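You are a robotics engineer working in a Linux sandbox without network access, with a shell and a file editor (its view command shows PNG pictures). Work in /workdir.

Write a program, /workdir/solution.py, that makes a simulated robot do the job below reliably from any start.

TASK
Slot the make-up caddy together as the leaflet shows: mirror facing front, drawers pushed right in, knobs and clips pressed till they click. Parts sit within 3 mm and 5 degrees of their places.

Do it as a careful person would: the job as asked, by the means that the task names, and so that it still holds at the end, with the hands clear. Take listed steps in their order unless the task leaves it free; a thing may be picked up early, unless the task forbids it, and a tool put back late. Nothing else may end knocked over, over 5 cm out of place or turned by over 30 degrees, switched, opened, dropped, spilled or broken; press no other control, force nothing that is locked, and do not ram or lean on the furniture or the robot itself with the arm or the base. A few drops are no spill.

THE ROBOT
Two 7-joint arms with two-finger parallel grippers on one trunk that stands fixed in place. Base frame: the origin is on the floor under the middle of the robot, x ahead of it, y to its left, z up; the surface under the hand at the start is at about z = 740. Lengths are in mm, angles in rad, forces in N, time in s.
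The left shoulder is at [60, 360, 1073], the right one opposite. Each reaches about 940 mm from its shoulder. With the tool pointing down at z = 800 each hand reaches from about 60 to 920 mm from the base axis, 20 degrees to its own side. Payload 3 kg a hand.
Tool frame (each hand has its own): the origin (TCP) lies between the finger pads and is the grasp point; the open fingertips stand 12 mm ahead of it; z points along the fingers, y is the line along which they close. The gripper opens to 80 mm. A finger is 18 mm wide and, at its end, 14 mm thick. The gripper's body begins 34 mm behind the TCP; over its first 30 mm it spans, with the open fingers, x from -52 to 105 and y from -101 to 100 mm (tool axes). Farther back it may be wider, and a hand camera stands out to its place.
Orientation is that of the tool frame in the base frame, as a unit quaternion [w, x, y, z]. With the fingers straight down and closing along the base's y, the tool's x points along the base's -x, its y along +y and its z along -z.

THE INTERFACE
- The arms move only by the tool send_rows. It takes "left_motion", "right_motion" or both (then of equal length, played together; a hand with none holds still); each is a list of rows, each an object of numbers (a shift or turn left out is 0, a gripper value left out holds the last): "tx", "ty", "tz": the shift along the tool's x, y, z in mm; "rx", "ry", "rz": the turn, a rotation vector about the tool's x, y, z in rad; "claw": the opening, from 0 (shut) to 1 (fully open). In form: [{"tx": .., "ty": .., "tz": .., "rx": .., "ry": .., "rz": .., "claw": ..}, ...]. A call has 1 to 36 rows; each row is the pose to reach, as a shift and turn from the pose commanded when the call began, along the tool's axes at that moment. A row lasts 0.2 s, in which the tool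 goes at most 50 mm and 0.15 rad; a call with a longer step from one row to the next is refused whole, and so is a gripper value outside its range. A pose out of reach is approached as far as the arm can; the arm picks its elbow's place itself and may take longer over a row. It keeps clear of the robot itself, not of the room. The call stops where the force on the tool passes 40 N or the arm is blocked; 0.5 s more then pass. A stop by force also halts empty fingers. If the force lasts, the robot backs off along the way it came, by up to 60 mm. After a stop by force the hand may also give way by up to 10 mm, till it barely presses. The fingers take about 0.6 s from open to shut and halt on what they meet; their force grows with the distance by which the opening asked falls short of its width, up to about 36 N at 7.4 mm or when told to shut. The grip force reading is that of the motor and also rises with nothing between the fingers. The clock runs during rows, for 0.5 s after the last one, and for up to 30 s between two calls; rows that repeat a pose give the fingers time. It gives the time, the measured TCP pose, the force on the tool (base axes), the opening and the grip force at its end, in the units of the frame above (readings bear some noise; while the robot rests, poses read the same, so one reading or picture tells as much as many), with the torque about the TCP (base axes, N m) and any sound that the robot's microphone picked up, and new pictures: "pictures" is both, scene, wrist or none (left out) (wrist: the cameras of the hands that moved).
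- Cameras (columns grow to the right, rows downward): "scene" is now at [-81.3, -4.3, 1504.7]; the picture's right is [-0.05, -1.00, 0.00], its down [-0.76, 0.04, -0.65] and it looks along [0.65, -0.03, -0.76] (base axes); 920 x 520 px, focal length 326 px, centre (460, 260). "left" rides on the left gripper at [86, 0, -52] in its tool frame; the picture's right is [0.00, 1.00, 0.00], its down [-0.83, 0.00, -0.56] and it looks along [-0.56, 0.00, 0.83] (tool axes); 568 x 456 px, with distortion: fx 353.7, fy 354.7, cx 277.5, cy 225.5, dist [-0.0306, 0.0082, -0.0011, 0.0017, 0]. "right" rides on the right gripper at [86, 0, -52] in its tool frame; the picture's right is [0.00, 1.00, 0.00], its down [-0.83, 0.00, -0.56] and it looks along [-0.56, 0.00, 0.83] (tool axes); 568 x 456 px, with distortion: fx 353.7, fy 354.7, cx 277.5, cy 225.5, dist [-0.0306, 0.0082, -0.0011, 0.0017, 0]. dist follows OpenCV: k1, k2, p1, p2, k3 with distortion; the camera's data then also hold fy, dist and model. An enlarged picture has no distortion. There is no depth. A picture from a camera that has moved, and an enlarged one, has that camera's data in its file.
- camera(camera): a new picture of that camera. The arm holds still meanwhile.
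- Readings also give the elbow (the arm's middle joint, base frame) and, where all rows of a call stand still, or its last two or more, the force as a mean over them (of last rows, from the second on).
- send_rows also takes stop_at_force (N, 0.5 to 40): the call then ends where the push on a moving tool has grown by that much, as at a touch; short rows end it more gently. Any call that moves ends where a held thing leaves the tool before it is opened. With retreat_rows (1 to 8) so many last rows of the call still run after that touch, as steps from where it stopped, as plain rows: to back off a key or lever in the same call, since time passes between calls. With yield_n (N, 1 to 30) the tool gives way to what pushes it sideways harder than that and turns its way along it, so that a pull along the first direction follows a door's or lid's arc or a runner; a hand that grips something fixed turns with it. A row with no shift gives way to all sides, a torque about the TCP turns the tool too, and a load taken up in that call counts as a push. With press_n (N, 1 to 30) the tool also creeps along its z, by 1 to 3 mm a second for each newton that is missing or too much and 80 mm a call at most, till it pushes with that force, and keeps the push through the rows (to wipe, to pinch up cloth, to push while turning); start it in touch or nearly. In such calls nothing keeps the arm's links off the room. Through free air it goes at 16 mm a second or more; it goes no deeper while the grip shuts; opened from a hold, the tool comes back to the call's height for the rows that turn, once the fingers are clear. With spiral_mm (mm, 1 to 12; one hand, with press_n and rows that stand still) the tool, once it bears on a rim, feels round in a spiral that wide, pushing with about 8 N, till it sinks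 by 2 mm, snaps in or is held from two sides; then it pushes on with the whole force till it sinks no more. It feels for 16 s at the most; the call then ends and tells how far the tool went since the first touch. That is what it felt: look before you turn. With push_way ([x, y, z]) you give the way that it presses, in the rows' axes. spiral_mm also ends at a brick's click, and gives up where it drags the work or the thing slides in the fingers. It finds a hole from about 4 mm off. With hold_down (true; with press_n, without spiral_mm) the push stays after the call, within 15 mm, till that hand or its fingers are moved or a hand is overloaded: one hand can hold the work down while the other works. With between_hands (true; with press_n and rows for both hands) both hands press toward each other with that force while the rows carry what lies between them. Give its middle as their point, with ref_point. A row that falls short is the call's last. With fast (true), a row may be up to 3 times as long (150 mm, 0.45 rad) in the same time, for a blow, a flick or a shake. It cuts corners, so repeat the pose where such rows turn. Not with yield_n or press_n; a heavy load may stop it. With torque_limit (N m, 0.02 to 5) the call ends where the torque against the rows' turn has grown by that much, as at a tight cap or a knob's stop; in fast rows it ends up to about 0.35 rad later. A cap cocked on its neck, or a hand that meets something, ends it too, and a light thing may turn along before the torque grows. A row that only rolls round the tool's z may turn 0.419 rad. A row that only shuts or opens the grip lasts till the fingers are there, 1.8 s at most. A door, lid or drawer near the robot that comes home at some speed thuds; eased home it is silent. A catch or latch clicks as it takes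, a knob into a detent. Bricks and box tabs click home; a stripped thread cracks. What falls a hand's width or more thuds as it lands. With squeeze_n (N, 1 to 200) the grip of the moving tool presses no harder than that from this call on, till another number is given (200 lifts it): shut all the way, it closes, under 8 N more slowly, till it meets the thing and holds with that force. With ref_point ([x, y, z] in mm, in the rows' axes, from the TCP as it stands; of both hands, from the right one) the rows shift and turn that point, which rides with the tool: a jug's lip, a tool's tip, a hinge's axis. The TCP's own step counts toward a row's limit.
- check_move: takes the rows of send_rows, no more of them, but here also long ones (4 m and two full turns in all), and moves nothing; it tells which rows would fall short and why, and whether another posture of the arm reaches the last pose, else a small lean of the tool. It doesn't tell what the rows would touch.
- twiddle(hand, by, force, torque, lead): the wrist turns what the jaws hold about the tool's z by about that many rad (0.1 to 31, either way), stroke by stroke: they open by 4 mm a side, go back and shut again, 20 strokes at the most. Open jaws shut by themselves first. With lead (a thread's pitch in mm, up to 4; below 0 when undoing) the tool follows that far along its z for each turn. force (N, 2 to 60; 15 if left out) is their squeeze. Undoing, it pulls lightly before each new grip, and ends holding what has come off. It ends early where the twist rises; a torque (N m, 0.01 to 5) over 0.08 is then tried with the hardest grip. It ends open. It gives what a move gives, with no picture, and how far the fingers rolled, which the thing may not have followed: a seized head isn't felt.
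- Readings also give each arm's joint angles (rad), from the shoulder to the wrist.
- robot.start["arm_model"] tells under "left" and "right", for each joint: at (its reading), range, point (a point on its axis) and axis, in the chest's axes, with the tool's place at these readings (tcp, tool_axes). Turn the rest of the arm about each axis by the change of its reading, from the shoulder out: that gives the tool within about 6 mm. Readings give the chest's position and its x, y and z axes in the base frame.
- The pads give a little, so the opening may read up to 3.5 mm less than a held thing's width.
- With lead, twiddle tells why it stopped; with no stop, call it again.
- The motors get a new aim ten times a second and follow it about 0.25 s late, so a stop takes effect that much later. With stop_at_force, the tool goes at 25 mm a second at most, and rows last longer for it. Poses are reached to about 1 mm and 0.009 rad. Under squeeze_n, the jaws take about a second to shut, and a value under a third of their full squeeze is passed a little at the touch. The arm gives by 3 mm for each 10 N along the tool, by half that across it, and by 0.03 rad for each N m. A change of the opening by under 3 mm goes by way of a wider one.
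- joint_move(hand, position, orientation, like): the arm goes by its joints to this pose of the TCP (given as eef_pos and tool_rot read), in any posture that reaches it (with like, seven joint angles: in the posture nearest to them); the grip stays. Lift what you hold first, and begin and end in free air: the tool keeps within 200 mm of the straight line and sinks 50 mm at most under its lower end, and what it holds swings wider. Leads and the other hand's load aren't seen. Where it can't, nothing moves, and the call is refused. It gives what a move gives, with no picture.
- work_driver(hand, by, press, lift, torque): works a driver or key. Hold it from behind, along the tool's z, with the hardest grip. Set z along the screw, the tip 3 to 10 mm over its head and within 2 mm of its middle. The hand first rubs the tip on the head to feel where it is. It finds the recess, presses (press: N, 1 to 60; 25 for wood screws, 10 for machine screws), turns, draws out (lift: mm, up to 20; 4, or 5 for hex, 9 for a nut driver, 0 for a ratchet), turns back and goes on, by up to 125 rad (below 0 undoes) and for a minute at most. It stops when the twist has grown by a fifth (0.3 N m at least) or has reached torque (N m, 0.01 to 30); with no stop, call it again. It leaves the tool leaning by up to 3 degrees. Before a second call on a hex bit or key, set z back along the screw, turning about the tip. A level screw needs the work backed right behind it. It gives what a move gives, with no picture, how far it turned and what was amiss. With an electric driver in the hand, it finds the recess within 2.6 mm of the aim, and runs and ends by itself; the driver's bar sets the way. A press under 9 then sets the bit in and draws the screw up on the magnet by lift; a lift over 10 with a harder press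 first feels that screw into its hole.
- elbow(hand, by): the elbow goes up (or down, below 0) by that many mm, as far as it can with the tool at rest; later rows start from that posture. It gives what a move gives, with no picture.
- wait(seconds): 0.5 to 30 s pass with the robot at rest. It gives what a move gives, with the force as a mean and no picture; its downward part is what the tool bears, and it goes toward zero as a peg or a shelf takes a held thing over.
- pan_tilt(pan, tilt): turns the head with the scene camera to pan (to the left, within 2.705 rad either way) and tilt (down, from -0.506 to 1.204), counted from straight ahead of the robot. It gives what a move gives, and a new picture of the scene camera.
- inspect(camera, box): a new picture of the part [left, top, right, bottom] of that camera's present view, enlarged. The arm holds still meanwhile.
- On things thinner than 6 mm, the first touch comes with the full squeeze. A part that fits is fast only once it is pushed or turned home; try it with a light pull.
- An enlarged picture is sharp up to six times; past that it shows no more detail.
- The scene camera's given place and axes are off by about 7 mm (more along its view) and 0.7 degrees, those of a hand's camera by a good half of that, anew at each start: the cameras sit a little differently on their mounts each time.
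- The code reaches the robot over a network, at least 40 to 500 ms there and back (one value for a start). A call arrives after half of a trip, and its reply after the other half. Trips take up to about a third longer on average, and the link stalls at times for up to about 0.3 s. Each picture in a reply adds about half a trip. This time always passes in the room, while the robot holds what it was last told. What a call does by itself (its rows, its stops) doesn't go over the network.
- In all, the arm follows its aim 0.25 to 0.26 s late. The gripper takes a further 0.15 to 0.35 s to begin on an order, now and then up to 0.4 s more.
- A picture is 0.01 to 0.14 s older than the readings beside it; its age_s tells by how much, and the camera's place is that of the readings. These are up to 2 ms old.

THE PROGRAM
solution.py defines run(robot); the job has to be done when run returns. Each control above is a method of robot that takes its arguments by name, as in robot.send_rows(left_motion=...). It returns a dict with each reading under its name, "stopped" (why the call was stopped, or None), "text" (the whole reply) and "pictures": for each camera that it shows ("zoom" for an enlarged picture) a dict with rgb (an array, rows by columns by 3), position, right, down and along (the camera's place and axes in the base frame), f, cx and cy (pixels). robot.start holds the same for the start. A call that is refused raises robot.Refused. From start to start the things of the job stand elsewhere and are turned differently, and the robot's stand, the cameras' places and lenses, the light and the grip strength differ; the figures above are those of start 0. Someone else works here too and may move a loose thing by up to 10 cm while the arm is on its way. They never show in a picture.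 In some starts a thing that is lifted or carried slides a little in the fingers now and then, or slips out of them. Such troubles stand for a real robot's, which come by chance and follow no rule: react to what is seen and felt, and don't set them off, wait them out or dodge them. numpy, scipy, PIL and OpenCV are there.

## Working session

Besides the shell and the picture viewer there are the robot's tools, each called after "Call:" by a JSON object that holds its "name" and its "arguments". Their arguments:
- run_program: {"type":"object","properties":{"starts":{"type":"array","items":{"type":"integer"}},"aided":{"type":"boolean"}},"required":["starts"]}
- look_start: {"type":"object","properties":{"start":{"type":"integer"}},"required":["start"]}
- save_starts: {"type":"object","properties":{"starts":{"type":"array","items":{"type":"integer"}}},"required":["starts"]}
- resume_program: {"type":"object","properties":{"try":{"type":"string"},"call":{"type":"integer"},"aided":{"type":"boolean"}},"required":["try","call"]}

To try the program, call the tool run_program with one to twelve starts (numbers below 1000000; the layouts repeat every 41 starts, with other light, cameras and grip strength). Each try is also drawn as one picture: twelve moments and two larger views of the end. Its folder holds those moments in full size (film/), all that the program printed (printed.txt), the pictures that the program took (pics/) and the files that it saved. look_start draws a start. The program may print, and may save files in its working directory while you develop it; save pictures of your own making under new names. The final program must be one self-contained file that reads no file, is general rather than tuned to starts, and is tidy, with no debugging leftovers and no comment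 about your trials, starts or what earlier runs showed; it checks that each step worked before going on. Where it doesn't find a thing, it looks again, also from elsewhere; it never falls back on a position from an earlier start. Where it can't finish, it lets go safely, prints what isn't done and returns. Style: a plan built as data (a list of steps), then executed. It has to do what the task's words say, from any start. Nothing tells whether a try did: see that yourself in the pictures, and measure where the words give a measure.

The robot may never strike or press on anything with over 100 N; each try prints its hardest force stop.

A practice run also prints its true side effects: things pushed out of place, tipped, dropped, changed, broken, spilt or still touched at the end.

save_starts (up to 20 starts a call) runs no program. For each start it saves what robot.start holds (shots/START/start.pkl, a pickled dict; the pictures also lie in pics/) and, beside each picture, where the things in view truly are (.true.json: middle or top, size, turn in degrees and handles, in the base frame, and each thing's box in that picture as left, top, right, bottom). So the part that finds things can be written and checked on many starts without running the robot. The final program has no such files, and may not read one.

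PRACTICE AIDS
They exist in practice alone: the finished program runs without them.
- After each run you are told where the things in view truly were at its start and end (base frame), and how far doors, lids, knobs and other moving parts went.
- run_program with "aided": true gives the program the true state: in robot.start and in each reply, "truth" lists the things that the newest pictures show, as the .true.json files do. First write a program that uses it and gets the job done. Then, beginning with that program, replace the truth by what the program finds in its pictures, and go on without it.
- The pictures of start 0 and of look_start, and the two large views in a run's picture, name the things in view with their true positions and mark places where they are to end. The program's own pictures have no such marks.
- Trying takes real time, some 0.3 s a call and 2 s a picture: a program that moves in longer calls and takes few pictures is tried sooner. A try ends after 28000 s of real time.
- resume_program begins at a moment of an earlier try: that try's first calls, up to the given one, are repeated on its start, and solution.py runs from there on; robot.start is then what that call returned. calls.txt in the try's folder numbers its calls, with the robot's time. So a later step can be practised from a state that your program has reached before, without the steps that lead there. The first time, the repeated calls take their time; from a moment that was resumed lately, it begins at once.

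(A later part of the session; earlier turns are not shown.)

```bash
cd /workdir && sed -n 1010,1445p runs/040_start33/calls.txt | awk '{printf "%s:%s:%s ", $1,int($2),substr($4,1,4)}' | cut -c1-5500; echo; ls runs/040_start33/pics | tail -330 | grep png | tr '\n' ' '
```

```text
1010:2252:join 1011:2255:join 1012:2255:insp 1013:2259:join 1014:2262:join 1015:2265:join 1016:2266:insp 1017:2270:join 1018:2270:insp 1019:2273:join 1020:2276:join 1021:2276:insp 1022:2279:join 1023:2280:insp 1024:2284:join 1025:2285:insp 1026:2288:join 1027:2290:join 1028:2291:insp 1029:2293:join 1030:2293:insp 1031:2298:join 1032:2301:join 1033:2301:insp 1034:2305:join 1035:2307:join 1036:2307:insp 1037:2311:join 1038:2313:join 1039:2314:insp 1040:2318:join 1041:2321:join 1042:2321:insp 1043:2326:join 1044:2327:insp 1045:2330:join 1046:2333:join 1047:2334:insp 1048:2337:join 1049:2339:join 1050:2340:insp 1051:2345:join 1052:2346:insp 1053:2348:join 1054:2350:join 1055:2351:insp 1056:2354:join 1057:2357:join 1058:2360:join 1059:2360:insp 1060:2366:join 1061:2366:insp 1062:2370:join 1063:2374:join 1064:2374:insp 1065:2377:join 1066:2378:insp 1067:2382:join 1068:2384:join 1069:2385:insp 1070:2388:join 1071:2390:join 1072:2391:insp 1073:2394:join 1074:2398:join 1075:2399:insp 1076:2405:join 1077:2407:join 1078:2407:insp 1079:2411:join 1080:2413:join 1081:2414:insp 1082:2418:join 1083:2421:join 1084:2424:join 1085:2424:insp 1086:2430:join 1087:2430:insp 1088:2434:join 1089:2437:join 1090:2437:insp 1091:2440:join 1092:2443:join 1093:2443:insp 1094:2448:join 1095:2448:insp 1096:2452:join 1097:2454:join 1098:2455:insp 1099:2458:join 1100:2462:join 1101:2462:insp 1102:2467:join 1103:2468:insp 1104:2471:join 1105:2474:join 1106:2474:insp 1107:2478:join 1108:2479:insp 1109:2484:join 1110:2484:insp 1111:2488:join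 1112:2491:join 1113:2491:insp 1114:2495:join 1115:2498:join 1116:2501:join 1117:2502:insp 1118:2507:join 1119:2507:insp 1120:2511:join 1121:2514:join 1122:2514:insp 1123:2517:join 1124:2520:join 1125:2521:insp 1126:2525:join 1127:2525:insp 1128:2529:join 1129:2529:insp 1130:2533:join 1131:2536:join 1132:2537:insp 1133:2542:join 1134:2543:insp 1135:2547:join 1136:2550:join 1137:2551:insp 1138:2554:join 1139:2557:join 1140:2560:join 1141:2560:insp 1142:2565:send 1143:2568:join 1144:2571:join 1145:2571:insp 1146:2575:join 1147:2578:join 1148:2578:insp 1149:2582:join 1150:2585:join 1151:2588:join 1152:2588:insp 1153:2594:join 1154:2597:join 1155:2598:insp 1156:2601:join 1157:2601:insp 1158:2604:join 1159:2606:join 1160:2606:insp 1161:2612:join 1162:2616:join 1163:2616:insp 1164:2619:join 1165:2623:join 1166:2626:join 1167:2633:join 1168:2633:insp 1169:2635:join 1170:2636:insp 1171:2638:join 1172:2639:insp 1173:2643:join 1174:2644:insp 1175:2645:join 1176:2646:insp 1177:2647:join 1178:2648:insp 1179:2652:send 1180:2655:join 1181:2658:join 1182:2660:send 1183:2662:join 1184:2664:join 1185:2668:send 1186:2668:insp 1187:2671:join 1188:2672:insp 1189:2676:join 1190:2678:join 1191:2679:insp 1192:2682:join 1193:2684:join 1194:2685:insp 1195:2687:send 1196:2690:join 1197:2693:join 1198:2693:insp 1199:2696:send 1200:2700:join 1201:2703:join 1202:2706:send 1203:2709:join 1204:2710:join 1205:2715:send 1206:2716:insp 1207:2719:join 1208:2719:insp 1209:2723:join 1210:2725:join 1211:2726:insp 1212:2729:join 1213:2732:join 1214:2732:insp 1215:2735:join 1216:2737:join 1217:2738:insp 1218:2744:join 1219:2744:insp 1220:2747:join 1221:2750:join 1222:2751:insp 1223:2754:join 1224:2757:join 1225:2761:join 1226:2761:insp 1227:2767:join 1228:2767:insp 1229:2771:join 1230:2775:join 1231:2775:insp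 1232:2778:join 1233:2780:join 1234:2781:insp 1235:2786:join 1236:2786:insp 1237:2790:join 1238:2792:join 1239:2793:insp 1240:2796:join 1241:2798:join 1242:2799:insp 1243:2802:join 1244:2806:join 1245:2806:insp 1246:2811:join 1247:2811:insp 1248:2815:join 1249:2818:join 1250:2818:insp 1251:2821:join 1252:2824:join 1253:2824:insp 1254:2829:join 1255:2830:insp 1256:2833:join 1257:2836:join 1258:2836:insp 1259:2840:join 1260:2843:join 1261:2847:join 1262:2847:insp 1263:2852:join 1264:2854:join 1265:2855:insp 1266:2858:join 1267:2861:join 1268:2863:join 1269:2866:join 1270:2867:insp 1271:2870:join 1272:2874:join 1273:2877:join 1274:2877:insp 1275:2882:join 1276:2884:join 1277:2885:insp 1278:2888:join 1279:2891:join 1280:2892:insp 1281:2895:join 1282:2898:join 1283:2900:join 1284:2900:insp 1285:2906:join 1286:2906:insp 1287:2910:join 1288:2913:join 1289:2913:insp 1290:2916:join 1291:2919:join 1292:2919:insp 1293:2925:send 1294:2926:join 1295:2928:join 1296:2932:send 1297:2932:insp 1298:2935:join 1299:2938:join 1300:2938:insp 1301:2941:join 1302:2941:insp 1303:2946:join 1304:2947:insp 1305:2950:join 1306:2953:join 1307:2954:insp 1308:2957:join 1309:2958:insp 1310:2963:join 1311:2963:insp 1312:2967:join 1313:2970:join 1314:2970:insp 1315:2974:join 1316:2977:join 1317:2980:join 1318:2980:insp 1319:2985:join 1320:2986:insp 1321:2989:join 1322:2990:insp 1323:2992:join 1324:2995:join 1325:2997:join 1326:2997:insp 1327:3002:join 1328:3003:insp 1329:3006:join 1330:3009:join 1331:3009:insp 1332:3012:join 1333:3012:insp 1334:3017:join 1335:3020:join 1336:3020:insp 1337:3024:join 1338:3027:join 1339:3028:insp 1340:3031:join 1341:3034:join 1342:3037:join 1343:3038:insp 1344:3044:join 1345:3047:join 1346:3047:insp 1347:3050:join 1348:3051:insp 1349:3053:join 1350:3055:join 1351:3056:insp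 1352:3062:join 1353:3065:join 1354:3066:insp 1355:3070:join 1356:3073:join 1357:3077:join 1358:3080:join 1359:3087:join 1360:3087:insp 1361:3089:join 1362:3090:insp 1363:3092:join 1364:3093:insp 1365:3097:join 1366:3098:insp 1367:3099:join 1368:3100:insp 1369:3101:join 1370:3102:insp 1371:3107:send 1372:3109:join 1373:3112:join 1374:3114:send 1375:3116:join 1376:3118:

160_zoom.png 163_zoom.png 166_zoom.png 170_zoom.png 172_zoom.png 174_zoom.png 177_zoom.png 180_zoom.png 183_zoom.png 191_zoom.png 202_zoom.png 203_zoom.png 206_zoom.png 207_zoom.png 216_zoom.png 217_zoom.png 225_zoom.png 244_zoom.png 247_zoom.png 249_zoom.png 254_zoom.png 271_zoom.png 275_zoom.png 277_zoom.png 284_zoom.png 301_zoom.png 305_zoom.png 308_zoom.png 316_zoom.png 327_zoom.png 331_zoom.png 343_zoom.png 344_zoom.png 346_zoom.png 347_zoom.png 355_zoom.png 356_zoom.png 359_zoom.png 372_zoom.png 373_zoom.png 375_zoom.png 376_zoom.png 383_zoom.png 384_zoom.png 390_zoom.png 403_zoom.png 404_zoom.png 406_zoom.png 407_zoom.png 417_zoom.png 418_zoom.png 422_zoom.png 436_zoom.png 437_zoom.png 440_zoom.png 441_zoom.png 454_zoom.png 455_zoom.png 462_zoom.png 475_zoom.png 476_zoom.png 478_zoom.png 479_zoom.png 492_zoom.png 493_zoom.png 498_zoom.png 510_zoom.png 511_zoom.png 514_zoom.png 515_zoom.png 528_zoom.png 529_zoom.png 536_zoom.png 549_zoom.png 550_zoom.png 552_zoom.png 553_zoom.png 568_zoom.png 569_zoom.png 574_zoom.png 587_zoom.png 588_zoom.png 590_zoom.png 591_zoom.png 605_zoom.png 606_zoom.png 610_zoom.png 625_zoom.png 626_zoom.png 638_zoom.png 639_zoom.png 651_zoom.png 652_zoom.png 658_zoom.png 671_zoom.png 672_zoom.png 674_zoom.png 675_zoom.png 686_zoom.png 687_zoom.png 693_zoom.png 705_zoom.png 706_zoom.png 708_zoom.png 709_zoom.png 720_zoom.png 721_zoom.png 731_zoom.png 732_zoom.png 739_zoom.png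 741_zoom.png 742_zoom.png 745_zoom.png 761_zoom.png 764_zoom.png 769_zoom.png 771_zoom.png 776_zoom.png 780_zoom.png 792_zoom.png 793_zoom.png 795_zoom.png 796_zoom.png 804_zoom.png 805_zoom.png 817_zoom.png 818_zoom.png 824_zoom.png 837_zoom.png 838_zoom.png 839_zoom.png 841_zoom.png 842_zoom.png 843_zoom.png 868_zoom.png 869_zoom.png 870_zoom.png 879_zoom.png 890_zoom.png 891_zoom.png 892_zoom.png 894_zoom.png 895_zoom.png 897_zoom.png 921_zoom.png 922_zoom.png 923_zoom.png 926_zoom.png 940_zoom.png 941_zoom.png 944_zoom.png 945_zoom.png 952_zoom.png 953_zoom.png 958_zoom.png 968_zoom.png 969_zoom.png 970_zoom.png 972_zoom.png 973_zoom.png 974_zoom.png 986_zoom.png 987_zoom.png 988_zoom.png 994_zoom.png 
```

```bash
cd /workdir && sed -n 585,930p solution.py
```

```text
        best = (np.arange(len(pixels)), (clear * here ** .25 * np.exp(-(steps / reach) ** 2)).argmax(1))
        bend = np.minimum(before[best] - 2 * here[best] + after[best], -1e-6)
        return steps[best[1]] + .25 * np.clip((before[best] - after[best]) / bend, -2, 2), clear[best]

    def unhidden(self, points, scene):
        seen = self.holds(self.project(points)[0])
        return seen & ~hidden_from(self.pose[:3, 3], points, [*scene, *self.screens], seen)

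    def edges_of(self, bodies, scene):
        """Places and directions of the bodies' edges that the picture should show."""
        found = []
        for body in bodies:
            table, pose = body.shape.edges, body.pose
            sight = unit(place(inv(pose), self.pose[:3, 3]) - table[:, :3])
            least, most = np.sort([(table[:, k:k + 3] * sight).sum(1) for k in (6, 9)], 0)
            shown = np.where(table[:, 12] > 0, most > .18, (most > 0) & (least <= 0))
            shown &= ((least > 0) | (table[:, 13] == 0)) & (abs((table[:, 3:6] * sight).sum(1)) < .95)
            found.append(np.c_[place(pose, table[shown, :3]), table[shown, 3:6] @ pose[:3, :3].T])
        found = np.vstack(found)
        found = found[self.unhidden(found[:, :3], scene)]
        return found[:, :3], found[:, 3:]

    def skin_of(self, bodies, scene):
        """Points on the bodies that the picture should show, and the number of each one's material."""
        points = [body.points for body in bodies]
        kinds = np.repeat([list(TINTS).index(body.shape.colour) for body in bodies], [len(p) for p in points])
        seen = self.unhidden(np.vstack(points), scene)
        return np.vstack(points)[seen], kinds[seen]


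def hidden_from(eye, points, bodies, asked=True):
    hidden = np.zeros(len(points), bool)
    for body in bodies:
        rest, back = np.flatnonzero(asked & ~hidden), inv(body.pose)
        if len(rest):
            hidden[rest] = body.shape.screening(place(back, points[rest]), place(back, eye)) > 0
    return hidden


class Guess:
    """Bodies that move as one with the first, and how far off (mm, degrees) they may be along an anchor's axes."""

    def __init__(self, bodies, spread, anchor=None):
        self.bodies, self.spread = bodies, np.array(spread, float)
        self.anchor = frame(*bodies[0].middle) if anchor is None else anchor
        self.first = [body.pose for body in bodies]
        self.step, self.support, self.seen = np.zeros(6), 0., 0

    def motion(self, step):
        return self.anchor @ twist(step) @ inv(self.anchor)

    def settle_at(self, step):
        self.step = step
        for body, pose in zip(self.bodies, self.first):
            body.pose = self.motion(step) @ pose


def search(guess, views, scene, tries=600, rounds=6):
    """Moves a guess to where edges and colours match best within its spread, and returns that match."""
    clues = []
    for view in views:
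        points, directions = (thinned(part, 220) for part in view.edges_of(guess.bodies, scene))
        if len(points) > 5:
            normals = view.across(points, directions)[2]
            kinds = np.round(np.arctan2(normals[:, 1], normals[:, 0]) / np.pi * DIRECTIONS).astype(int) % DIRECTIONS
            skin, materials = (thinned(part, 80) for part in view.skin_of(guess.bodies, scene))
            maps = [view.edge_map(colour) for colour in {body.shape.colour for body in guess.bodies}]
            clues.append((view, points, kinds, np.bincount(kinds)[kinds] ** -.5, np.min(maps, 0), skin, materials))
    if not clues:
        return 0.

    def match(steps, tolerance):
        motions, total = guess.motion(steps) @ inv(guess.motion(guess.step)), 0
        for view, points, kinds, weights, edge_map, skin, materials in clues:
            pixels, depth = view.project(place(motions, points))
            off = view.look_up(edge_map, pixels, kinds) / np.maximum(tolerance * view.focal / depth, 1.2)
            total = total + np.where(view.holds(pixels), 1 / (1 + off ** 2), .3) @ weights / weights.sum()
            if len(skin):
                total += .4 * (view.look_up(view.material, view.project(place(motions, skin))[0]) == materials).mean(1)
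        return total / len(clues) - .004 * ((steps / guess.spread) ** 2).sum(1)

    dice = np.random.default_rng(0)
    best, spread = guess.step[None], guess.spread
    tolerance = max(.35 * spread[:3].max(), .6)
    for _ in range(rounds):
        steps = np.vstack([best, best[dice.integers(len(best), size=tries)] + dice.normal(size=(tries, 6)) * spread])
        scores = match(steps, tolerance)
        best = steps[np.argsort(-scores)[:tries // 30]]
        spread, tolerance = spread * .55, max(tolerance * .6, .4)
    guess.settle_at(best[0])
    return scores.max()


def refine(guesses, views, scene):
    """Fits the guesses to the edges in all views at once; each view may be a little off as well."""
    spreads = np.array([guess.spread for guess in guesses] + [VIEW_PLAY] * len(views))
    state = np.array([guess.step for guess in guesses] + [np.zeros(6)] * len(views))
    first = [view.pose for view in views]

    def pull(gradient, points, pose):
        turn = np.cross(points - pose[:3, 3], gradient) * np.radians(1)
        return np.c_[gradient @ pose[:3, :3], turn @ pose[:3, :3]]

    for reach in (4, 3, 2, 1.5):
        rows = []
        for (v, view), (g, guess) in itertools.product(enumerate(views), enumerate(guesses)):
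            points, directions = view.edges_of(guess.bodies, scene)
            if not len(points):
                continue
            pixels, depth, normals = view.across(points, directions)
            offset, clear = view.nearest_edge(pixels, normals, reach)
            slant = ((pixels - view.centre) * normals).sum(1)
            gradient = np.c_[normals * view.focal, -slant] @ view.pose[:3, :3].T / depth[:, None]
            jacobian = np.zeros((len(points), *state.shape))
            jacobian[:, g] = pull(gradient, points, guess.anchor @ frame(*guess.step[:3]))
            jacobian[:, len(guesses) + v] = -pull(gradient, points, view.pose)
            noise = np.hypot(.4, .15 * view.focal / depth)
            rows.append((jacobian.reshape(len(points), -1) / noise[:, None], offset / noise, clear,
                         np.full(len(points), g)))
        if not rows:
            break
        jacobian, offset, clear, owner = (np.concatenate(part) for part in zip(*rows))
        change, prior = np.zeros(state.size), spreads.ravel() ** -2.
        for slack in (reach, reach / 2, 1, 1):
            weight = .5 * clear / (1 + ((offset - jacobian @ change) / max(slack, 1)) ** 2)
            change = np.linalg.solve((jacobian.T * weight) @ jacobian + np.diag(prior),
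                                     jacobian.T @ (weight * offset) - prior * state.ravel())
        state += change.reshape(state.shape)
        agrees = (clear > .3) & (abs(offset - jacobian @ change) < 2)
        for g, guess in enumerate(guesses):
            guess.settle_at(state[g])
            guess.seen = int((owner == g).sum())
            guess.support = agrees[owner == g].sum() / max(guess.seen, 8)
        for view, pose, step in zip(views, first, state[len(guesses):]):
            view.pose = pose @ twist(step)
    for view, pose in zip(views, first):
        view.pose = pose


def fit(guesses, views, scene):
    for guess in guesses:
        search(guess, views, scene)
    refine(guesses, views, scene)
    return min(guess.support for guess in guesses)


def track(bodies, spread, widening, views, scene, anchor=None):
    """Fits bodies right where they should be, or farther off if they clearly suit the pictures better there."""
    fits = []
    for factor, bonus in ((None, .12), (1, .08), (widening, 0)):
        guess = Guess(bodies, spread * (1 if factor is None else np.array(factor)), anchor)
        (refine if factor is None else fit)([guess], views, scene)
        fits.append((guess.support + bonus, guess, guess.step))
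        guess.settle_at(np.zeros(6))
        if guess.support > .78:
            break
    _, guess, step = max(fits, key=lambda result: result[0])
    guess.settle_at(step)
    return guess.support


def colour_match(view, bodies, poses):
    """How well the picture's colours suit the bodies, with the first of them at each of the poses."""
    points = thinned(place(inv(bodies[0].pose), np.vstack([body.points for body in bodies])), 240)
    kinds = thinned(np.concatenate([[list(TINTS).index(b.shape.colour)] * len(b.points) for b in bodies]), 240)
    scores = []
    for some in np.array_split(poses, len(poses) // 2000 + 1):
        pixels = view.project(place(some, points))[0]
        scores.append(((view.look_up(view.material, pixels) == kinds) & view.holds(pixels, 0)).mean(1))
    return np.concatenate(scores)


def mark_contrast(view, body, scene):
    """How much the picture changes across the edges at which the body's mark should be; None if they don't show."""
    mark = body.shape.mark
    inward = np.cross(mark[:, 6:9], mark[:, 3:6])
    points = place(body.pose, mark[:, None, :3] + np.linspace(-1, 3, 9)[:, None] * inward[:, None])
    shown = view.unhidden(points[:, 0], scene)
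    if shown.mean() < .6 or unit(view.pose[:3, 3] - points[0, 0]) @ body.pose[:3, :3] @ mark[0, 6:9] < .3:
        return None
    profiles = np.log(view.look_up(view.image, view.project(points[shown])[0]) + 10)
    return np.percentile(np.ptp(profiles, axis=1).max(1), 60)


def way_round(body, views, scene):
    """How much the views speak for the body's pose and against the flipped one; a face in a view counts up to 1."""
    local, score = body.local, 0.
    for sign, body.local in ((-1, local @ body.shape.flip), (1, local)):
        contrasts = [mark_contrast(view, body, scene) for view in views]
        score += sign * sum(min(c / body.shape.contrast - 1, 1) for c in contrasts if c is not None)
    return score


def pixels_to(mask):
    return cv2.distanceTransform(np.uint8(~mask), cv2.DIST_L2, 3)


class Clue:
    """What a view tells of where a thing of some colour is, given the things that are known.
    Pixels of that colour which no known thing explains are called fresh."""

    def __init__(self, view, colour, known, level):
        self.view, self.level, eye = view, level, view.pose[:3, 3]
        grid = np.stack(np.meshgrid(*[np.arange(1, size + 1, 3) for size in view.size]), -1)
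        far = view.on_level(grid.reshape(-1, 2), level)
        before, alike = np.zeros(len(far)), np.zeros(len(far), np.uint8)
        for body in [*known, *view.screens]:
            found = body.shape.screening(place(inv(body.pose), far), place(inv(body.pose), eye))
            alike[found > before] = body.shape.colour in (colour, None)
            before = np.maximum(before, found)
        depth = view.project(far + unit(eye - far) * before[:, None])[1]
        self.depth, alike = (np.kron(image.reshape(grid.shape[:2]), np.ones((3, 3), np.uint8))[:view.size[1], :view.size[0]]
                             for image in (depth, alike))
        self.mask = cv2.morphologyEx(np.uint8(view.mask(colour)), cv2.MORPH_OPEN, np.ones((3, 3))) > 0
        self.fresh = self.mask & (pixels_to(alike > 0) > 2 + 1.5 * view.focal / self.depth)
        self.to_colour, self.to_fresh = pixels_to(self.mask), pixels_to(self.fresh)
        drawn = np.zeros(self.mask.shape, np.uint8)
        points, directions = view.edges_of(known, known)
        ends = view.project(points[:, None] + directions[:, None] * [[-1.3], [1.3]])[0]
        cv2.polylines(drawn, np.int32(ends), False, 1)
        self.known_edge = pixels_to(drawn > 0) < 1.5 + .7 * view.focal / self.depth
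        self.to_edge = view.edge_map(colour)

    def meet(self, points, tolerance):
        """The points' pixels, whether each is in sight, and the tolerance in pixels."""
        pixels, depth = self.view.project(points)
        shown = self.view.holds(pixels) & (depth < self.view.look_up(self.depth, pixels) + 4)
        return pixels, shown, np.maximum(tolerance * self.view.focal / depth, 1.2)

    def colour_score(self, points, tolerance):
        pixels, shown, slack = self.meet(points, tolerance)
        near, fresh = (1 / (1 + (self.view.look_up(image, pixels) / slack) ** 2) for image in (self.to_colour, self.to_fresh))
        return shown * (near + .7 * fresh - .7)

    def edge_score(self, points, ahead, tolerance):
        pixels, shown, slack = self.meet(points, tolerance)
        along = self.view.project(ahead)[0] - pixels
        kinds = np.round(np.arctan2(along[..., 0], -along[..., 1]) / np.pi * DIRECTIONS).astype(int) % DIRECTIONS
        near = 1 / (1 + (self.view.look_up(self.to_edge, pixels, kinds) / slack) ** 2)
        return shown * ~self.view.look_up(self.known_edge, pixels) * (near - .3)

    def tally(self, body):
        """In mm2 or so: what should show of the body, how much of that has its colour,
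        the fresh pixels round it, and how much of those it explains."""
        pixels, shown, slack = self.meet(body.points, .7)
        coloured = shown & (self.view.look_up(self.to_colour, pixels) < slack)
        around = self.view.project(padded(body.points, 3 + body.shape.size / 10))[0]
        hull = cv2.fillConvexPoly(np.zeros(self.mask.shape, np.uint8), cv2.convexHull(np.int32(around)), 1)
        fresh = np.argwhere(self.fresh & (hull > 0))[:, ::-1]
        if len(fresh) < 20:
            return shown.mean(), coloured.mean(), 0, 0
        explained = hidden_from(self.view.pose[:3, 3], self.view.on_level(thinned(fresh, 400), self.level - 9), [body])
        share = len(fresh) / hull.sum()
        return shown.mean(), coloured.mean(), share, share * explained.mean()


def seek(group, views, others, spot, radius, inside, hint=None):
    """Looks for the group's first body round a spot on the table, where inside allows. With one view it is taken
    to be at rest, with more it may be in any pose. Returns how sure the find is, and the body's pose."""
    body, before, level = group[0], group[0].local, spot[2]
    shape, dice = body.shape, np.random.default_rng(len(others) + len(views))
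    clues = [Clue(view, shape.colour, others, level) for view in views]
    centred = frame(*-shape.middle)
    skin = place(centred, thinned(shape.skin, 50))
    edges = thinned(shape.edges[(shape.edges[:, 12] > 0) & (shape.edges[:, 13] == 0)], 50)
    edges = place(centred, [edges[:, :3], edges[:, :3] + edges[:, 3:6] * .1])

    def score(poses, tolerance):
        return np.concatenate([score_some(poses[k:k + 1000], tolerance) for k in range(0, len(poses), 1000)])

    def score_some(poses, tolerance):
        points, (on_edges, ahead) = place(poses, skin), (place(poses, ends) for ends in edges)
        sunk = np.maximum(level - 1 - points[..., 2].min(1), 0)
        return sum(clue.colour_score(points, tolerance).mean(1) + clue.edge_score(on_edges, ahead, tolerance).mean(1)
                   - sunk / tolerance / 5 for clue in clues)

    # Each way of lying is a height and a tilt for the shape's middle, and says which of the six axes are free.
    lying, tumbled = np.array([1, 1, 0, 0, 0, 1]), np.ones(6)
    ways = [(frame(*place(rest, shape.middle) * [0, 0, 1]) @ twist(untwist(rest) * [0, 0, 0, 1, 1, 1]), lying)
            for rest in shape.rests]
    if len(views) > 1:
        ways += [(pose, tumbled) for pose, _ in ways] + [(np.eye(4), tumbled), (None, tumbled), (None, tumbled)]
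    tolerance, seeds = max(shape.size / 14, 2), []
    for pose, freedom in ways:
        spots = spot + dice.uniform((-radius, -radius, 0), (radius, radius, 1e-9), (100000, 3))
        spots[:, 2] += dice.choice([25, 100, 180], len(spots)) * dice.random(len(spots)) * freedom[2]
        spots = spots[inside(spots)] + (0 if pose is None else pose[:3, 3])
        rating = sum(clue.colour_score(spots, tolerance) for clue in clues) / len(clues)
        spots = spots[np.argsort(-12 * rating - dice.gumbel(size=len(spots)))[:1000]].repeat(4, 0)
        poses = twist(np.c_[spots, np.zeros((len(spots), 2)), dice.uniform(-180, 180, len(spots))])
        poses[:, :3, :3] = poses[:, :3, :3] @ (
            Rotation.random(len(spots), random_state=dice).as_matrix() if pose is None else pose[:3, :3])
        poses = poses[np.argsort(-score(poses, tolerance))[:40]]
        seeds += [(pose, freedom) for pose in poses]
    poses, freedom = map(np.array, zip(*seeds))
    for shrink in .72 ** np.arange(9):
        steps = dice.normal(size=(len(poses), 24, 6)) * freedom[:, None] * np.repeat([tolerance, 14], 3) * shrink
        steps *= np.linspace(0, 1.5, 24)[:, None]
        children = twist(steps.reshape(-1, 6)).reshape(-1, 24, 4, 4)
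        children[..., :3, :3] = children[..., :3, :3] @ poses[:, None, :3, :3]
        children[..., :3, 3] += poses[:, None, :3, 3]
        scores = score(children.reshape(-1, 4, 4), max(tolerance * shrink, tolerance / 5)).reshape(-1, 24)
        order = np.argsort(-scores.max(1))[:max(int(.8 * len(poses)), 40)]
        poses, freedom = children[order, scores.argmax(1)[order]], freedom[order]

    def tested(pose, free, trust=1.):
        body.pose = pose
        guess = Guess(group, np.repeat([tolerance / 3, 2.5], 3) * np.maximum(free, .02 if len(views) > 1 else .15))
        scene = [thing for thing in others + group if thing.shape.colour]
        search(guess, views, scene, tries=240, rounds=4)
        refine([guess], views, scene)
        shown, coloured, fresh, explained = np.sum([clue.tally(body) for clue in clues], 0)
        sunk = max(-room_for(shape.skin, body.pose[None], others, 1)[0], level - body.points[:, 2].min())
        quality = (guess.support * min(coloured / max(shown, .3) + .1, 1) * min((explained + .03) / (fresh + .03) + .1, 1)
                   - free[2] * (.07 + .03 * max(sunk - 1.5, 0)))
        return trust * quality * (guess.support * guess.seen) ** .4, free, quality, body.pose

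    likely = [] if hint is None else [(hint, tumbled)]
    for pose, free in zip(poses @ centred, freedom):
        if not any(np.array_equal(free, kind) and np.all(np.less(gap(pose, other), (tolerance, 15))) for other, kind in likely):
            likely.append((pose, free))
    finds = [tested(pose, free) for pose, free in likely[:10]]
    _, free, quality, pose = max(finds, key=lambda find: find[0])
    if len(views) > 1 and shape.rests is FLAT and .25 < quality < .85:
        finds += [tested(pose @ turn, free, .95) for turn in shape.lookalikes()]
    body.local = before
    return max(finds, key=lambda find: find[0])[2:]


# ---------------------------------------------------------------------- arms and hands

ALONG_X = frame(rx=90, rz=90)       # lays an outline into the y-z plane; its z is then the tool's x
PALM_SOLIDS = [
    Prism([(-101, -40), (-101, -100), (101, -100), (101, -40), (93, -34), (-93, -34)], -21, 21, pose=ALONG_X),
    block(-25, 25, -101, 101, -100, -48), block(-31, 31, -60, 60, -108, -66), block(-52, -25, -17, 17, -80, -42),
    Prism([(25, -102), (40, -102), (85, -78), (85, -62), (25, -88)], -14, 14, pose=UPRIGHT),
    Prism(rounded(-46, 46, -46, 46, 40), -160, -108), block(-25, 25, 40, 88, -145, -108)]
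CAMERA_BOX = block(76, 113, -22, 22, -84, -45)
FINGER_SOLIDS = [
    Prism([(-9, -6), (9, -6), (9, 9), (6, 12), (-6, 12), (-9, 9)], -14.5, 0, pose=UPRIGHT),
    Prism([(1, -3), (1, -34), (26, -34), (26, -28), (14.5, -3)], -10.5, 10.5, pose=ALONG_X)]
PALM = Shape(None, PALM_SOLIDS, step=0)
PALM_WITH_CAMERA = Shape(None, PALM_SOLIDS + [CAMERA_BOX], step=6)
FINGER = Shape(None, FINGER_SOLIDS, step=3)
FULL_OPENING = 80.
TIP = 13.       # just ahead of the fingertips
```

```bash
cd /workdir && cat src/70_take.py
```

```text
# ---------------------------------------------------------------------- taking a part

SMALL = 50          # the size that knobs and clips stay under
AWKWARD = -7        # a grasp of less merit is worth the trouble of moving the thing first
FINGER_MARGIN, HAND_MARGIN = 3, 15      # kept between the fingers of the two hands, and between their other parts


@dataclass
class Grasp:
    pose: np.ndarray        # of the tool, in the part's frame
    width: float
    opening: float          # of the fingers as they come and go
    cost: float
    turn: float             # about the part's z; the part is the same when turned by that
    lean: float             # how far a board tips in its rack as the fingers shut
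    leeway: float = 2.      # how far off the width may be
    sidle: float = 0.       # how far the open fingers go along the tool's x at the end of their way

    def seat(self, part):
        """The part's pose as this grasp takes it."""
        foot = part.shape.low[2] + 8
        return part.pose @ frame(z=foot, rx=self.lean) @ frame(z=-foot, rz=self.turn)


def grips(spots, tilts, width=5., yaw=0., back=0., spare=12., turns=(0,), leans=(0,), cost=0.):
    """Grasps from above at the spots, closing along the part's y turned by yaw, tilted about that line and drawn
    back along the fingers. Earlier spots and tilts are preferred."""
    return [Grasp(backed(frame(*spot, ry=tilt, rz=yaw) @ frame(ry=180, rz=spin), back),
                  width, width + spare + 2.5 * abs(lean), cost + .15 * (i + j) + .3 * abs(lean), turn, lean)
            for (i, spot), (j, tilt), spin, turn, lean
            in itertools.product(enumerate(spots), enumerate(tilts), (0, 180), turns, leans)]


def touches(spots, tilts, yaw=0.):
    """Like grips, but with the shut fingers' tips on the spots."""
    return grips(spots, tilts, width=0, yaw=yaw, back=TIP, spare=0)


def best_grasp(bench, hand, part, grasps, later, along=()):
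    """The merit of the grasp that leaves most room and suits the arm best, and that grasp.
    It has to suit the part's later poses too; along are the bodies that move along to there."""
    if not grasps:
        return -np.inf, None
    taking = np.array([[backed(g.seat(part) @ g.pose, d) for d in (70, 25, 0)] for g in grasps])
    using = np.array([[pose @ g.pose for pose in later] + [backed(later[-1] @ g.pose, d) for d in (30, 70)] for g in grasps])
    poses = np.concatenate([taking, using], 1)
    legs = [poses] if np.allclose(later[0], part.pose) else [taking, using]
    joints, awkward = (np.concatenate(results, 1) for results in zip(*map(hand.arm.follow, legs)))
    bounds = -np.array([g.cost for g in grasps]) - .8 * awkward.max(1)
    holder = hand.other.bodies() if part.parent is hand.other else []
    stages = (slice(0, 3), bench.obstacles(hand, [part]) + holder), (slice(3, None), bench.obstacles(hand, [part, *along]))
    best = -np.inf, None
    for k in np.argsort(-bounds):
        if bounds[k] <= best[0]:
            break
        room = 5
        for stage, obstacles in stages:
            if room > .7:
                room = min(room, *hand.clearance(poses[k, stage], joints[k, stage], obstacles, 5, grasps[k].opening))
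        if room > .7:
            best = max(best, (bounds[k] - (5 - room) ** 2 / 3, grasps[k]), key=lambda rated: rated[0])
    return best


def recheck(bench, part, views):
    """Fits a part that is about to be gripped to new pictures, and tells whether it is still there."""
    if part.parent in bench.hands:
        guess = Guess([part], in_hand_spread(part) + [.5, .5, .5, .2, .2, .2], part.parent.pose)
    elif part.parent:
        fit([Guess(bench.riders(part.parent), (2, 2, .7, .1, .1, .3))], views, bench.scene)
        part.parent.pose = levelled(part.parent.pose, part.parent.pose[2, 3])
        guess = Guess([part], (1, .6, .4, 1, .3, .4), part.pose)
    else:
        guess = Guess([part], (3, 3, .3, .1, .1, 3))
    return fit([guess], views, bench.scene) > .5


def in_hand_spread(part):
    """How a part may be off between the pads, along the tool's axes."""
    return np.array([1, .3, 1, .4, .5, .4] if part.shape.size < SMALL else [2, .3, 2, .4, 2, .4])


def square_up(hand):
    """Takes the load to lie flat between the pads."""
    off = untwist(hand.load.local @ hand.grasp.pose) * [1, 0, 1, 0, 1, 0]
    hand.load.local = twist(off) @ inv(hand.grasp.pose)


def close_on(hand, part, grasp):
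    """Takes the open fingers in and shuts them. Tells whether they hold the part; if not, they are drawn back."""
    goal = grasp.seat(part) @ grasp.pose
    alongside = goal @ frame(x=-grasp.sidle)
    hand.spread(grasp.opening)
    hand.line(backed(alongside, 22), pace=12)
    if hand.line(alongside, pace=4, stop_at_force=6):
        hand.trim(goal, 1.4)
        levels = part.points[:, 2]
        if not part.parent and np.ptp(levels) < 11 and 0 < place(goal, FINGER.skin)[:, 2].min() - levels.min() < 3:
            hand.line(raised(goal, -2.3), pace=1, stop_at_force=2)      # a flat part needs all the depth there is
    else:
        hand.line(backed(hand.pose, .7), pace=2)
    shut = gap(hand.pose, goal)[0] < 3.5 and (hand.spread(0) or hand.spread(0))
    if shut and abs(hand.opening + .5 - grasp.width) < grasp.leeway:
        part.parent, part.local, part.clicked = hand, inv(hand.pose) @ grasp.seat(part), False
        hand.load, hand.working_on, hand.grasp = part, part, grasp
        square_up(hand)
        return True
    hand.spread(grasp.opening)
    hand.line(backed(goal, 60), pace=8)
    return False


def grip(bench, hand, part, grasps, later, along=()):
    """Grips the part in a way that also suits its later poses."""
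    for attempt in range(6):
        grasp = best_grasp(bench, hand, part, grasps, later, along)[1]
        if not grasp:
            raise NoWay(f'there is no room to grip the {part.name}')
        before = part.middle
        try:
            bench.travel(hand, backed(grasp.seat(part) @ grasp.pose, 70))
        except NoWay:
            grasps = [other for other in grasps if other is not grasp]
            continue
        hand.spread(max(grasp.opening, 50))
        cameras = [hand] + [hand.other] * (part.parent is hand.other)
        if not recheck(bench, part, [camera.picture(padded(part.points, 15)) for camera in cameras]):
            if part.parent is hand.other:
                break
            bench.locate([part], part.middle)
        elif np.linalg.norm(part.middle - before) < 6:
            if close_on(hand, part, grasp):
                return
            grasps = [replace(g, cost=g.cost + 3 * np.allclose(g.pose[:3, 3], grasp.pose[:3, 3])) for g in grasps]
            if attempt and not part.parent:
                bench.locate([part], part.middle)
    raise Trouble(f'the {part.name} could not be gripped')


def way_out(bench, hand):
    """The direction in which the load gets clear: upward, unless something is in the way there. Also tells if it is."""
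    obstacles, part = bench.obstacles(hand), hand.load

    def jammed(points):
        return np.any([body.shape.nearness(place(inv(body.pose), points), 1) < -1.2 for body in obstacles], 0)

    ways = unit([part.pose[:3, 2] if hand.grasp.lean else (0, 0, 1)]
                + [(x, y, z) for z in (1, 0) for x in (-1, 0, 1) for y in (-1, 0, 1) if x or y])
    points = part.points[~jammed(part.points)]
    jams = [jammed((points + way * np.arange(5, 45, 5)[:, None, None]).reshape(-1, 3)).mean() for way in ways]
    best = np.argmin(jams + .004 * (np.arange(len(ways)) > 0))
    return ways[best], best > 0


def take(bench, hand, part, grasps, later):
    """Grips the part and lifts it clear."""
    holder = part.parent
    grip(bench, hand, part, grasps, later)
    for _ in range(5):
        way, sideways = way_out(bench, hand)
        if not hand.line(shifted(hand.aimed, 28 * way), pace=4, stop_at_force=12):
            hand.ease()
            let_go(hand, holder)
            raise Trouble(f'the {part.name} is stuck')
        if not sideways:
            return


def let_go(hand, onto):
    """Leaves the load to a body or to the table, and draws the hand back."""
    part, hand.load = hand.load, None
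    part.ride_on(onto)
    hand.spread(hand.grasp.opening)
    hand.line(backed(hand.aimed, 25), pace=5)
    hand.line(backed(hand.aimed, 45))
```

```bash
cd /workdir && cat src/50_bench.py src/60_survey.py
```

```text
# ---------------------------------------------------------------------- the bench

TABLE_LEVEL = 740.
DOWN = frame(ry=180)        # the tool pointing down and closing along y


class Bench:
    """Everything that is known about the room, and the moves and looks that need that knowledge."""

    def __init__(self, robot, jobs):
        self.robot, self.jobs = robot, {job.part: job for job in jobs}
        self.left, self.right = Hand('left', robot), Hand('right', robot)
        self.hands = self.right.other, self.left.other = self.left, self.right
        self.head, self.racks = None, None
        self.things, self.surroundings = {}, []

    def __getitem__(self, name):
        return self.things[name]

    @property
    def scene(self):
        """The things whose places are known."""
        return [body for body in self.things.values() if body.known]

    def riders(self, body):
        """The body and all that rides on it."""
        return [body] + [rider for rider in self.things.values() if rider.parent is body]

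    def imagined(self, poses):
        """The bench as it would be with the named things at these poses; None takes a thing away."""
        other = copy.copy(self)
        other.things = {**self.things, **{name: Body(name, self[name].shape, pose) for name, pose in poses.items()}}
        return other

    # ------------------------------------------------------------------ moving

    def obstacles(self, hand, ignore=()):
        return [Body(body.name, CUP_BERTH, body.pose) if body.shape is CUP and not body.parent else body
                for body in self.scene + self.surroundings if body is not hand.load and body not in ignore]

    def free_way(self, hand, goal, posture):
        """Postures from over the hand to over the goal, with a free swing of the joints from each to the next."""
        obstacles = self.obstacles(hand) + hand.other.bodies()

        def passable(poses, joints):
            (postures,), (awkward,) = hand.arm.follow(poses[None], joints[None])
            space = hand.clearance(poses, postures, obstacles, 12)
            least = min(space[poses[:, 2, 3].argmin()], 10) - 2
            return postures, np.isfinite(awkward) & (space > (least if joints is hand.joints else max(least, -3)))

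        def leads_to_goal(postures, free):
            return free.all() and abs(postures[-1] - posture).max() < .3

        def rise(pose, joints, level):
            if pose[2, 3] < level - 15:
                poses = np.array([pose, *between(pose, raised(pose, level - pose[2, 3]), 25)])
                postures, free = passable(poses, joints)
                for last in range(np.argmin([*free[1:], False]), 0, -1):
                    if pose is not goal or leads_to_goal(*passable(poses[last::-1], postures[last])):
                        return poses[last], postures[last]
            return pose, joints

        def swings(first, last, least, wanted):
            joints = np.linspace(first, last, int(abs(last - first).max() / .07) + 8)
            space = hand.clearance(hand.arm.forward(joints)[0], joints, obstacles, 40)
            ramp = 2. * np.arange(len(joints)) - 1
            needed = np.clip(np.minimum(space[0] + ramp, space[-1] + ramp[::-1]), least, wanted)
            return np.all(space > (needed if least else np.minimum(needed, space[0] + ramp)))

        ends = []
        for level in (0, *np.arange(160, 480, 45) + TABLE_LEVEL):
            ends.append((rise(hand.pose, hand.joints, level), rise(goal, posture, level)))
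            if swings(ends[-1][0][1], ends[-1][1][1], 17, 35):
                return ends[-1]
        detours = hand.arm.solve([frame(x, hand.side * y, TABLE_LEVEL + 380) @ DOWN
                                  for x in (500, 350) for y in (200, 380)])[0]
        detours[:, 6] = (hand.joints[6] + posture[6]) / 2
        detours = [(), *zip(zip(hand.arm.forward(detours)[0], detours))]
        for margins, detour, (first, last) in itertools.product(((17, 26), (0, 12)), detours, ends[::-2]):
            stops = first, *detour, last
            if all(swings(a[1], b[1], *margins) for a, b in zip(stops, stops[1:])):
                return stops
        return None

    def travel(self, hand, goal):
        """Takes the hand to the goal through free air; an idle other hand makes way."""
        other = hand.other
        joints, awkward = hand.arm.solve(goal)
        if np.isinf(awkward[0]):
            raise NoWay(f'a place is out of the {hand.name} hand\'s reach')
        crowded = hand.clearance(goal[None], joints, other.bodies(), 70)[0] < 70
        way = None if crowded and not other.busy else self.free_way(hand, goal, joints[0])
        if not way and not other.busy:
            with hand.reserved():
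                self.park(other)
            way = self.free_way(hand, goal, joints[0])
        if not way:
            raise NoWay(f'there is no free way for the {hand.name} hand')
        (top, _), *stops = way
        if top is hand.pose or hand.line(top):
            for pose, posture in stops:
                hand.swing(pose, posture)
            if pose is goal or hand.line(goal):
                return
        raise Trouble(f'the {hand.name} hand met something on its way')

    @staticmethod
    def parking(hand):
        return frame(340, hand.side * 390, TABLE_LEVEL + 400) @ DOWN

    def parked(self, hand):
        return gap(hand.pose, self.parking(hand))[0] < 20

    def park(self, hand):
        if not self.parked(hand):
            self.travel(hand, self.parking(hand))

    # ------------------------------------------------------------------ looking

    def vantage(self, hand, points, headings=range(-180, 180, 20), slopes=(56, 40), distances=(270,),
                avoid=(), screens=(), merit=lambda eye: 0):
        """The tool pose from which the hand's camera sees the points best, or None."""
        middle, points = points.mean(0), thinned(points, 150)
        eyes = []
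        for turn, slope, distance in itertools.product(headings, slopes, distances):
            way = frame(ry=slope, rz=turn)
            eyes.append(aim(middle - distance * way[:3, 0], way[:3, 0], way[:3, 2]))
        poses = np.array(eyes) @ inv(hand.camera.mount)
        joints, awkward = hand.arm.solve(poses)
        obstacles = self.obstacles(hand) + list(avoid)
        screens = [body for body in self.scene if body.parent not in self.hands] + list(screens)
        ranked = []
        for k in np.flatnonzero(np.isfinite(awkward)):
            shown = 1 - hidden_from(eyes[k][:3, 3], points, screens).mean()
            effort = .04 * awkward[k] + .03 * abs(joints[k] - hand.joints).max()
            ranked.append((shown * (1 + merit(eyes[k][:3, 3])) - effort, k))
        for _, k in sorted(ranked, reverse=True):
            if hand.clearance(poses[k:k + 1], joints[k:k + 1], obstacles, 40, FULL_OPENING)[0] > 32 and (
                    not hand.other.busy or self.free_way(hand, poses[k], joints[k])):
                return poses[k]
        return None

    def look(self, hand, points, margin=15., **wishes):
        """Goes to a good vantage and returns a picture of the points, or None if there is no vantage."""
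        pose = self.vantage(hand, points, **wishes)
        if pose is None:
            return None
        try:
            self.travel(hand, pose)
        except NoWay:
            return None
        if not hand.load:
            hand.spread(FULL_OPENING)
        return hand.picture(padded(points, margin))

    def look_with_either(self, points, margin=15., **wishes):
        """Like look, with whichever hand is free and nearest."""
        middle = points.mean(0)
        hands = sorted(self.hands, key=lambda hand: (bool(hand.load), np.linalg.norm(hand.arm.points[0] - middle)))
        views = (self.look(hand, points, margin, **wishes) for hand in hands if not hand.busy)
        return next(filter(None, views), None)

    def look_round(self, points, margin, distance):
        """Pictures of the points from three sides that differ as much as they can."""
        middle, views = points.mean(0), []

        def unlike(eye):
            return 3 * min([1] + [np.linalg.norm(unit(eye - middle) - unit(view.pose[:3, 3] - middle)) for view in views])

        for _ in range(3):
            view = self.look_with_either(points, margin, headings=range(-180, 180, 30), slopes=(56, 40, 75),
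                                         distances=(distance,), merit=unlike)
            views += [view] if view else []
        return views

    def head_picture(self, points):
        return self.head.picture(np.eye(4), points, self.left.bodies() + self.right.bodies())

    # ------------------------------------------------------------------ finding

    def work_area(self, points):
        local = place(inv(self.racks), points)[..., :2]
        return ((local > np.array(WORK_AREA)[:, 0]) & (local < np.array(WORK_AREA)[:, 1])).all(-1)

    def sweep(self, spot, radius):
        """Pictures of patches of the table, with each patch's middle and radius; the first are round the spot."""
        def patch(centre, half):
            return centre + half * np.array([(x, y, 0) for x in (-1, 0, 1) for y in (-1, 0, 1)])

        spot = np.r_[spot[:2], self.racks[2, 3]]
        centres = place(self.racks, [(x, y, 0) for x in (-100, -280, -460) for y in range(-380, 420, 195)])
        centres = [spot, *sorted(centres, key=lambda centre: np.linalg.norm(centre - spot))]
        for count, centre in enumerate(centres):
            if count < 2:
                for hand in self.hands:
                    if not hand.busy:
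                        self.park(hand)
                middle, reach = (place(self.racks, (-250, 0, 0)), 520) if count else (spot, radius)
                yield [self.head_picture(patch(middle, reach))], middle, reach
            yield self.look_round(patch(centre, 70), 90, 370), centre, 160

    def seek(self, body, views, spot, radius, hint=None):
        group = self.riders(body)
        others = [thing for thing in self.scene + self.surroundings[1:] if thing not in group]
        spot = np.r_[spot[:2], self.racks[2, 3]]
        return seek(group, views, others, spot, radius, self.work_area, hint) if views else (0., None)

    def examine(self, body, pose):
        """Looks at a find from near by and from several sides, and keeps it if those pictures bear it out."""
        size = body.shape.size
        for _ in range(2):
            body.pose = pose
            before = body.middle
            views = self.look_round(body.points, 25 + size / 6, 230 + size / 2)
            body.lose()
            quality, pose = self.seek(body, views, before, 20 + size / 4, pose)
            if quality < .25:
                return
            if quality > .45 and np.linalg.norm(place(pose, body.shape.middle) - before) < 25 + size / 6:
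                body.pose = pose
                return self.orient(body, views) if len(self.riders(body)) == 1 else None

    def orient(self, body, views=(), sure=.6):
        """Where a body's outline is the same two ways round, its mark tells which way it is.
        Its faces are looked at one by one until the pictures are that sure."""
        mark, ways = body.shape.mark, [body.pose, body.pose @ body.shape.flip]
        if mark is None:
            body.pose = max(ways, key=lambda pose: pose[2, 2])
            return
        ways.sort(key=lambda pose: pose[:3, :3] @ mark[0, 6:9] @ (.3, 0, -1))
        body.pose = ways[0]
        score = way_round(body, views, self.scene)
        for sign, (pose, flipped) in ((1, ways), (-1, ways[::-1])):
            if abs(score) < sure:
                body.pose = pose
                points, normal = place(pose, mark[:, :3] + mark[:, 6:9]), pose[:3, :3] @ mark[0, 6:9]
                view = self.look_with_either(points, body.shape.size / 2, merit=lambda eye: unit(eye - points[0]) @ normal)
                body.pose = flipped
                if view and fit([Guess([body], (6, 6, 2, .3, .3, 1.5))], [view], self.scene) > .4:
                    score -= sign * way_round(body, [view], self.scene)
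        body.pose = ways[int(score < 0)]

    def locate(self, bodies, spot, radius=200., closely=True):
        """Finds the bodies, wherever on the table they are and however they lie."""
        for body in bodies:
            body.lose()
        for views, centre, reach in self.sweep(spot, radius):
            for body in bodies:
                if body.local is None:
                    quality, pose = self.seek(body, views, centre, reach)
                    if closely and quality > .15:
                        self.examine(body, pose)
                    elif quality > .45:
                        body.pose = pose
                        self.orient(body)
            if all(body.local is not None for body in bodies):
                return
        raise Lasting('not found: ' + ', '.join(body.name for body in bodies if body.local is None))


# ---------------------------------------------------------------------- getting to know the bench

LARGE_THINGS = {'base': BASE, 'lower drawer': DRAWER, 'upper drawer': DRAWER, 'cup': CUP,
                'shelf': SHELF, 'window board': WINDOW_BOARD}
SMALL_THINGS = {'left clip': CLIP, 'right clip': CLIP, 'lower knob': KNOB, 'upper knob': KNOB}


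def racked(bench):
    """The racks and the parts that stand in them."""
    return [body for name, *_ in RACKS for body in bench.riders(bench[name])]


def set_racks(bench, pose):
    bench.racks = pose
    for name, _, local, _ in RACKS:
        bench[name].pose = pose @ local
    bench.surroundings = [Body(name, Shape(None, [solid], step=0), pose) for name, solid in SURROUNDINGS]


def find_racks(bench):
    """Slides the racks' colours over the whole table, then fits their edges."""
    for hand in bench.hands:
        hand.line(raised(hand.pose, max(TABLE_LEVEL + 330 - hand.pose[2, 3], 1)))
        bench.park(hand)
    for name, shape, _, parts in RACKS:
        bench.things[name] = Body(name, shape)
        bench.things.update({part: Body(part, form, pose, bench[name]) for part, form, pose in parts})
    grid = twist([(x, y, TABLE_LEVEL, 0, 0, turn) for x in range(550, 1050, 10) for y in range(-400, 300, 10)
                  for turn in (-12, -6, 0, 6, 12)])
    group = racked(bench)
    for pan in (0, -.4, .4):
        picture = bench.robot.pan_tilt(pan=pan, tilt=.85)['pictures']['scene']
        bench.head = Camera('scene', bench.robot, picture, np.eye(4))
        set_racks(bench, grid[0])
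        view = View(picture, bench.head.mount)
        set_racks(bench, grid[colour_match(view, group, grid @ RACKS[0][2]).argmax()])
        view = bench.head_picture(padded(np.vstack([body.points for body in group]), 25))
        guess = Guess(group, (8, 8, 5, .5, .5, 2))
        if fit([guess], [view], group) > .45:
            seen = guess.motion(guess.step) @ bench.racks
            set_racks(bench, levelled(seen, TABLE_LEVEL))
            bench.head.mount = bench.racks @ inv(seen) @ bench.head.mount
            bench.head.balance(bench.head_picture(bench['left post wall'].points), bench['left post wall'], group)
            return
    raise Trouble('the racks with the parts were not found')


def sight_base(bench, hand):
    """The base as the hand's camera sees it from several sides: tool poses and the base in the camera's frame."""
    base, sightings = bench['base'], []
    ahead = np.degrees(np.arctan2(*(base.middle - hand.arm.points[0])[1::-1]))
    for turn, slope in ((0, 56), (-70, 45), (-35, 80), (70, 45), (35, 70), (0, 36)):
        view = bench.look(hand, base.points, headings=[ahead + turn * f for f in (1, .75, .5)],
                          slopes=(slope,), distances=(260, 320))
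        if view and fit([Guess([base], (7, 7, 4, .5, .5, 1.5))], [view], bench.scene) > .55:
            if not sightings:
                hand.camera.balance(view, base, bench.scene)
            sightings.append((hand.pose, inv(view.pose) @ base.pose))
        elif view:
            bench.locate([base], base.middle, 280, closely=False)
            sightings = []
    return sightings


def calibrate(bench):
    """Finds how the cameras really sit on the hands: every view of the base must put it in the same place."""
    base, hands = bench['base'], bench.hands
    corners = np.array([(x, y, 0) for x in (-90, 90) for y in (-50, 50)])
    for _ in range(3):
        sightings = [sight_base(bench, hand) for hand in hands]
        start = levelled(base.pose, TABLE_LEVEL + 12)

        def misfit(steps):
            *mounts, shift = twist(steps.reshape(3, 6))
            off = [place(tool @ hand.camera.mount @ mount @ seen, corners) - place(start @ shift, corners)
                   for hand, mount, some in zip(hands, mounts, sightings) for tool, seen in some]
            return np.r_[np.ravel(off) / .4, steps / np.r_[4, 4, 5, .6, .6, .6, 4, 4, 5, .6, .6, .6, 50, 50, 3, .03, .03, 20]]

        result = least_squares(misfit, np.zeros(18))
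        if min(map(len, sightings)) >= 4 and np.std(result.fun[:-18]) * .4 < .6:
            for hand, step in zip(hands, result.x.reshape(3, 6)):
                hand.camera.mount = hand.camera.mount @ twist(step)
            base.pose = start @ twist(result.x[12:])
            return
    raise Trouble('the hand cameras could not be calibrated')


def survey(bench):
    """Finds every thing, and brings the three cameras into agreement."""
    find_racks(bench)
    bench.things.update({name: Body(name, shape) for name, shape in {**LARGE_THINGS, **SMALL_THINGS}.items()})
    bench.locate([bench['base']], place(bench.racks, (-280, 0, 0)), 300, closely=False)
    calibrate(bench)
    group = racked(bench)
    views = [bench.look(hand, np.vstack([body.points for body in bench.riders(bench[name])]), distances=(330,))
             for hand, name in ((bench.right, 'back rack'), (bench.left, 'wall rack'))]
    guess = Guess(group, (10, 10, 1, .05, .05, 1))
    if not all(views) or fit([guess], views, bench.scene) < .5:
        raise Trouble('the racks were not seen from near by')
    seen = guess.motion(guess.step) @ bench.racks
    bench.head.mount = seen @ inv(bench.racks) @ bench.head.mount
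    set_racks(bench, levelled(seen, bench['base'].pose[2, 3] - 12))
    bench.orient(bench['mirror'])
    bench.locate([bench[name] for name in LARGE_THINGS if name != 'base'], place(bench.racks, (-200, 0, 0)), 400)
    bench.locate([bench[name] for name in SMALL_THINGS], place(bench.racks, (-130, 0, 0)), 170)
```

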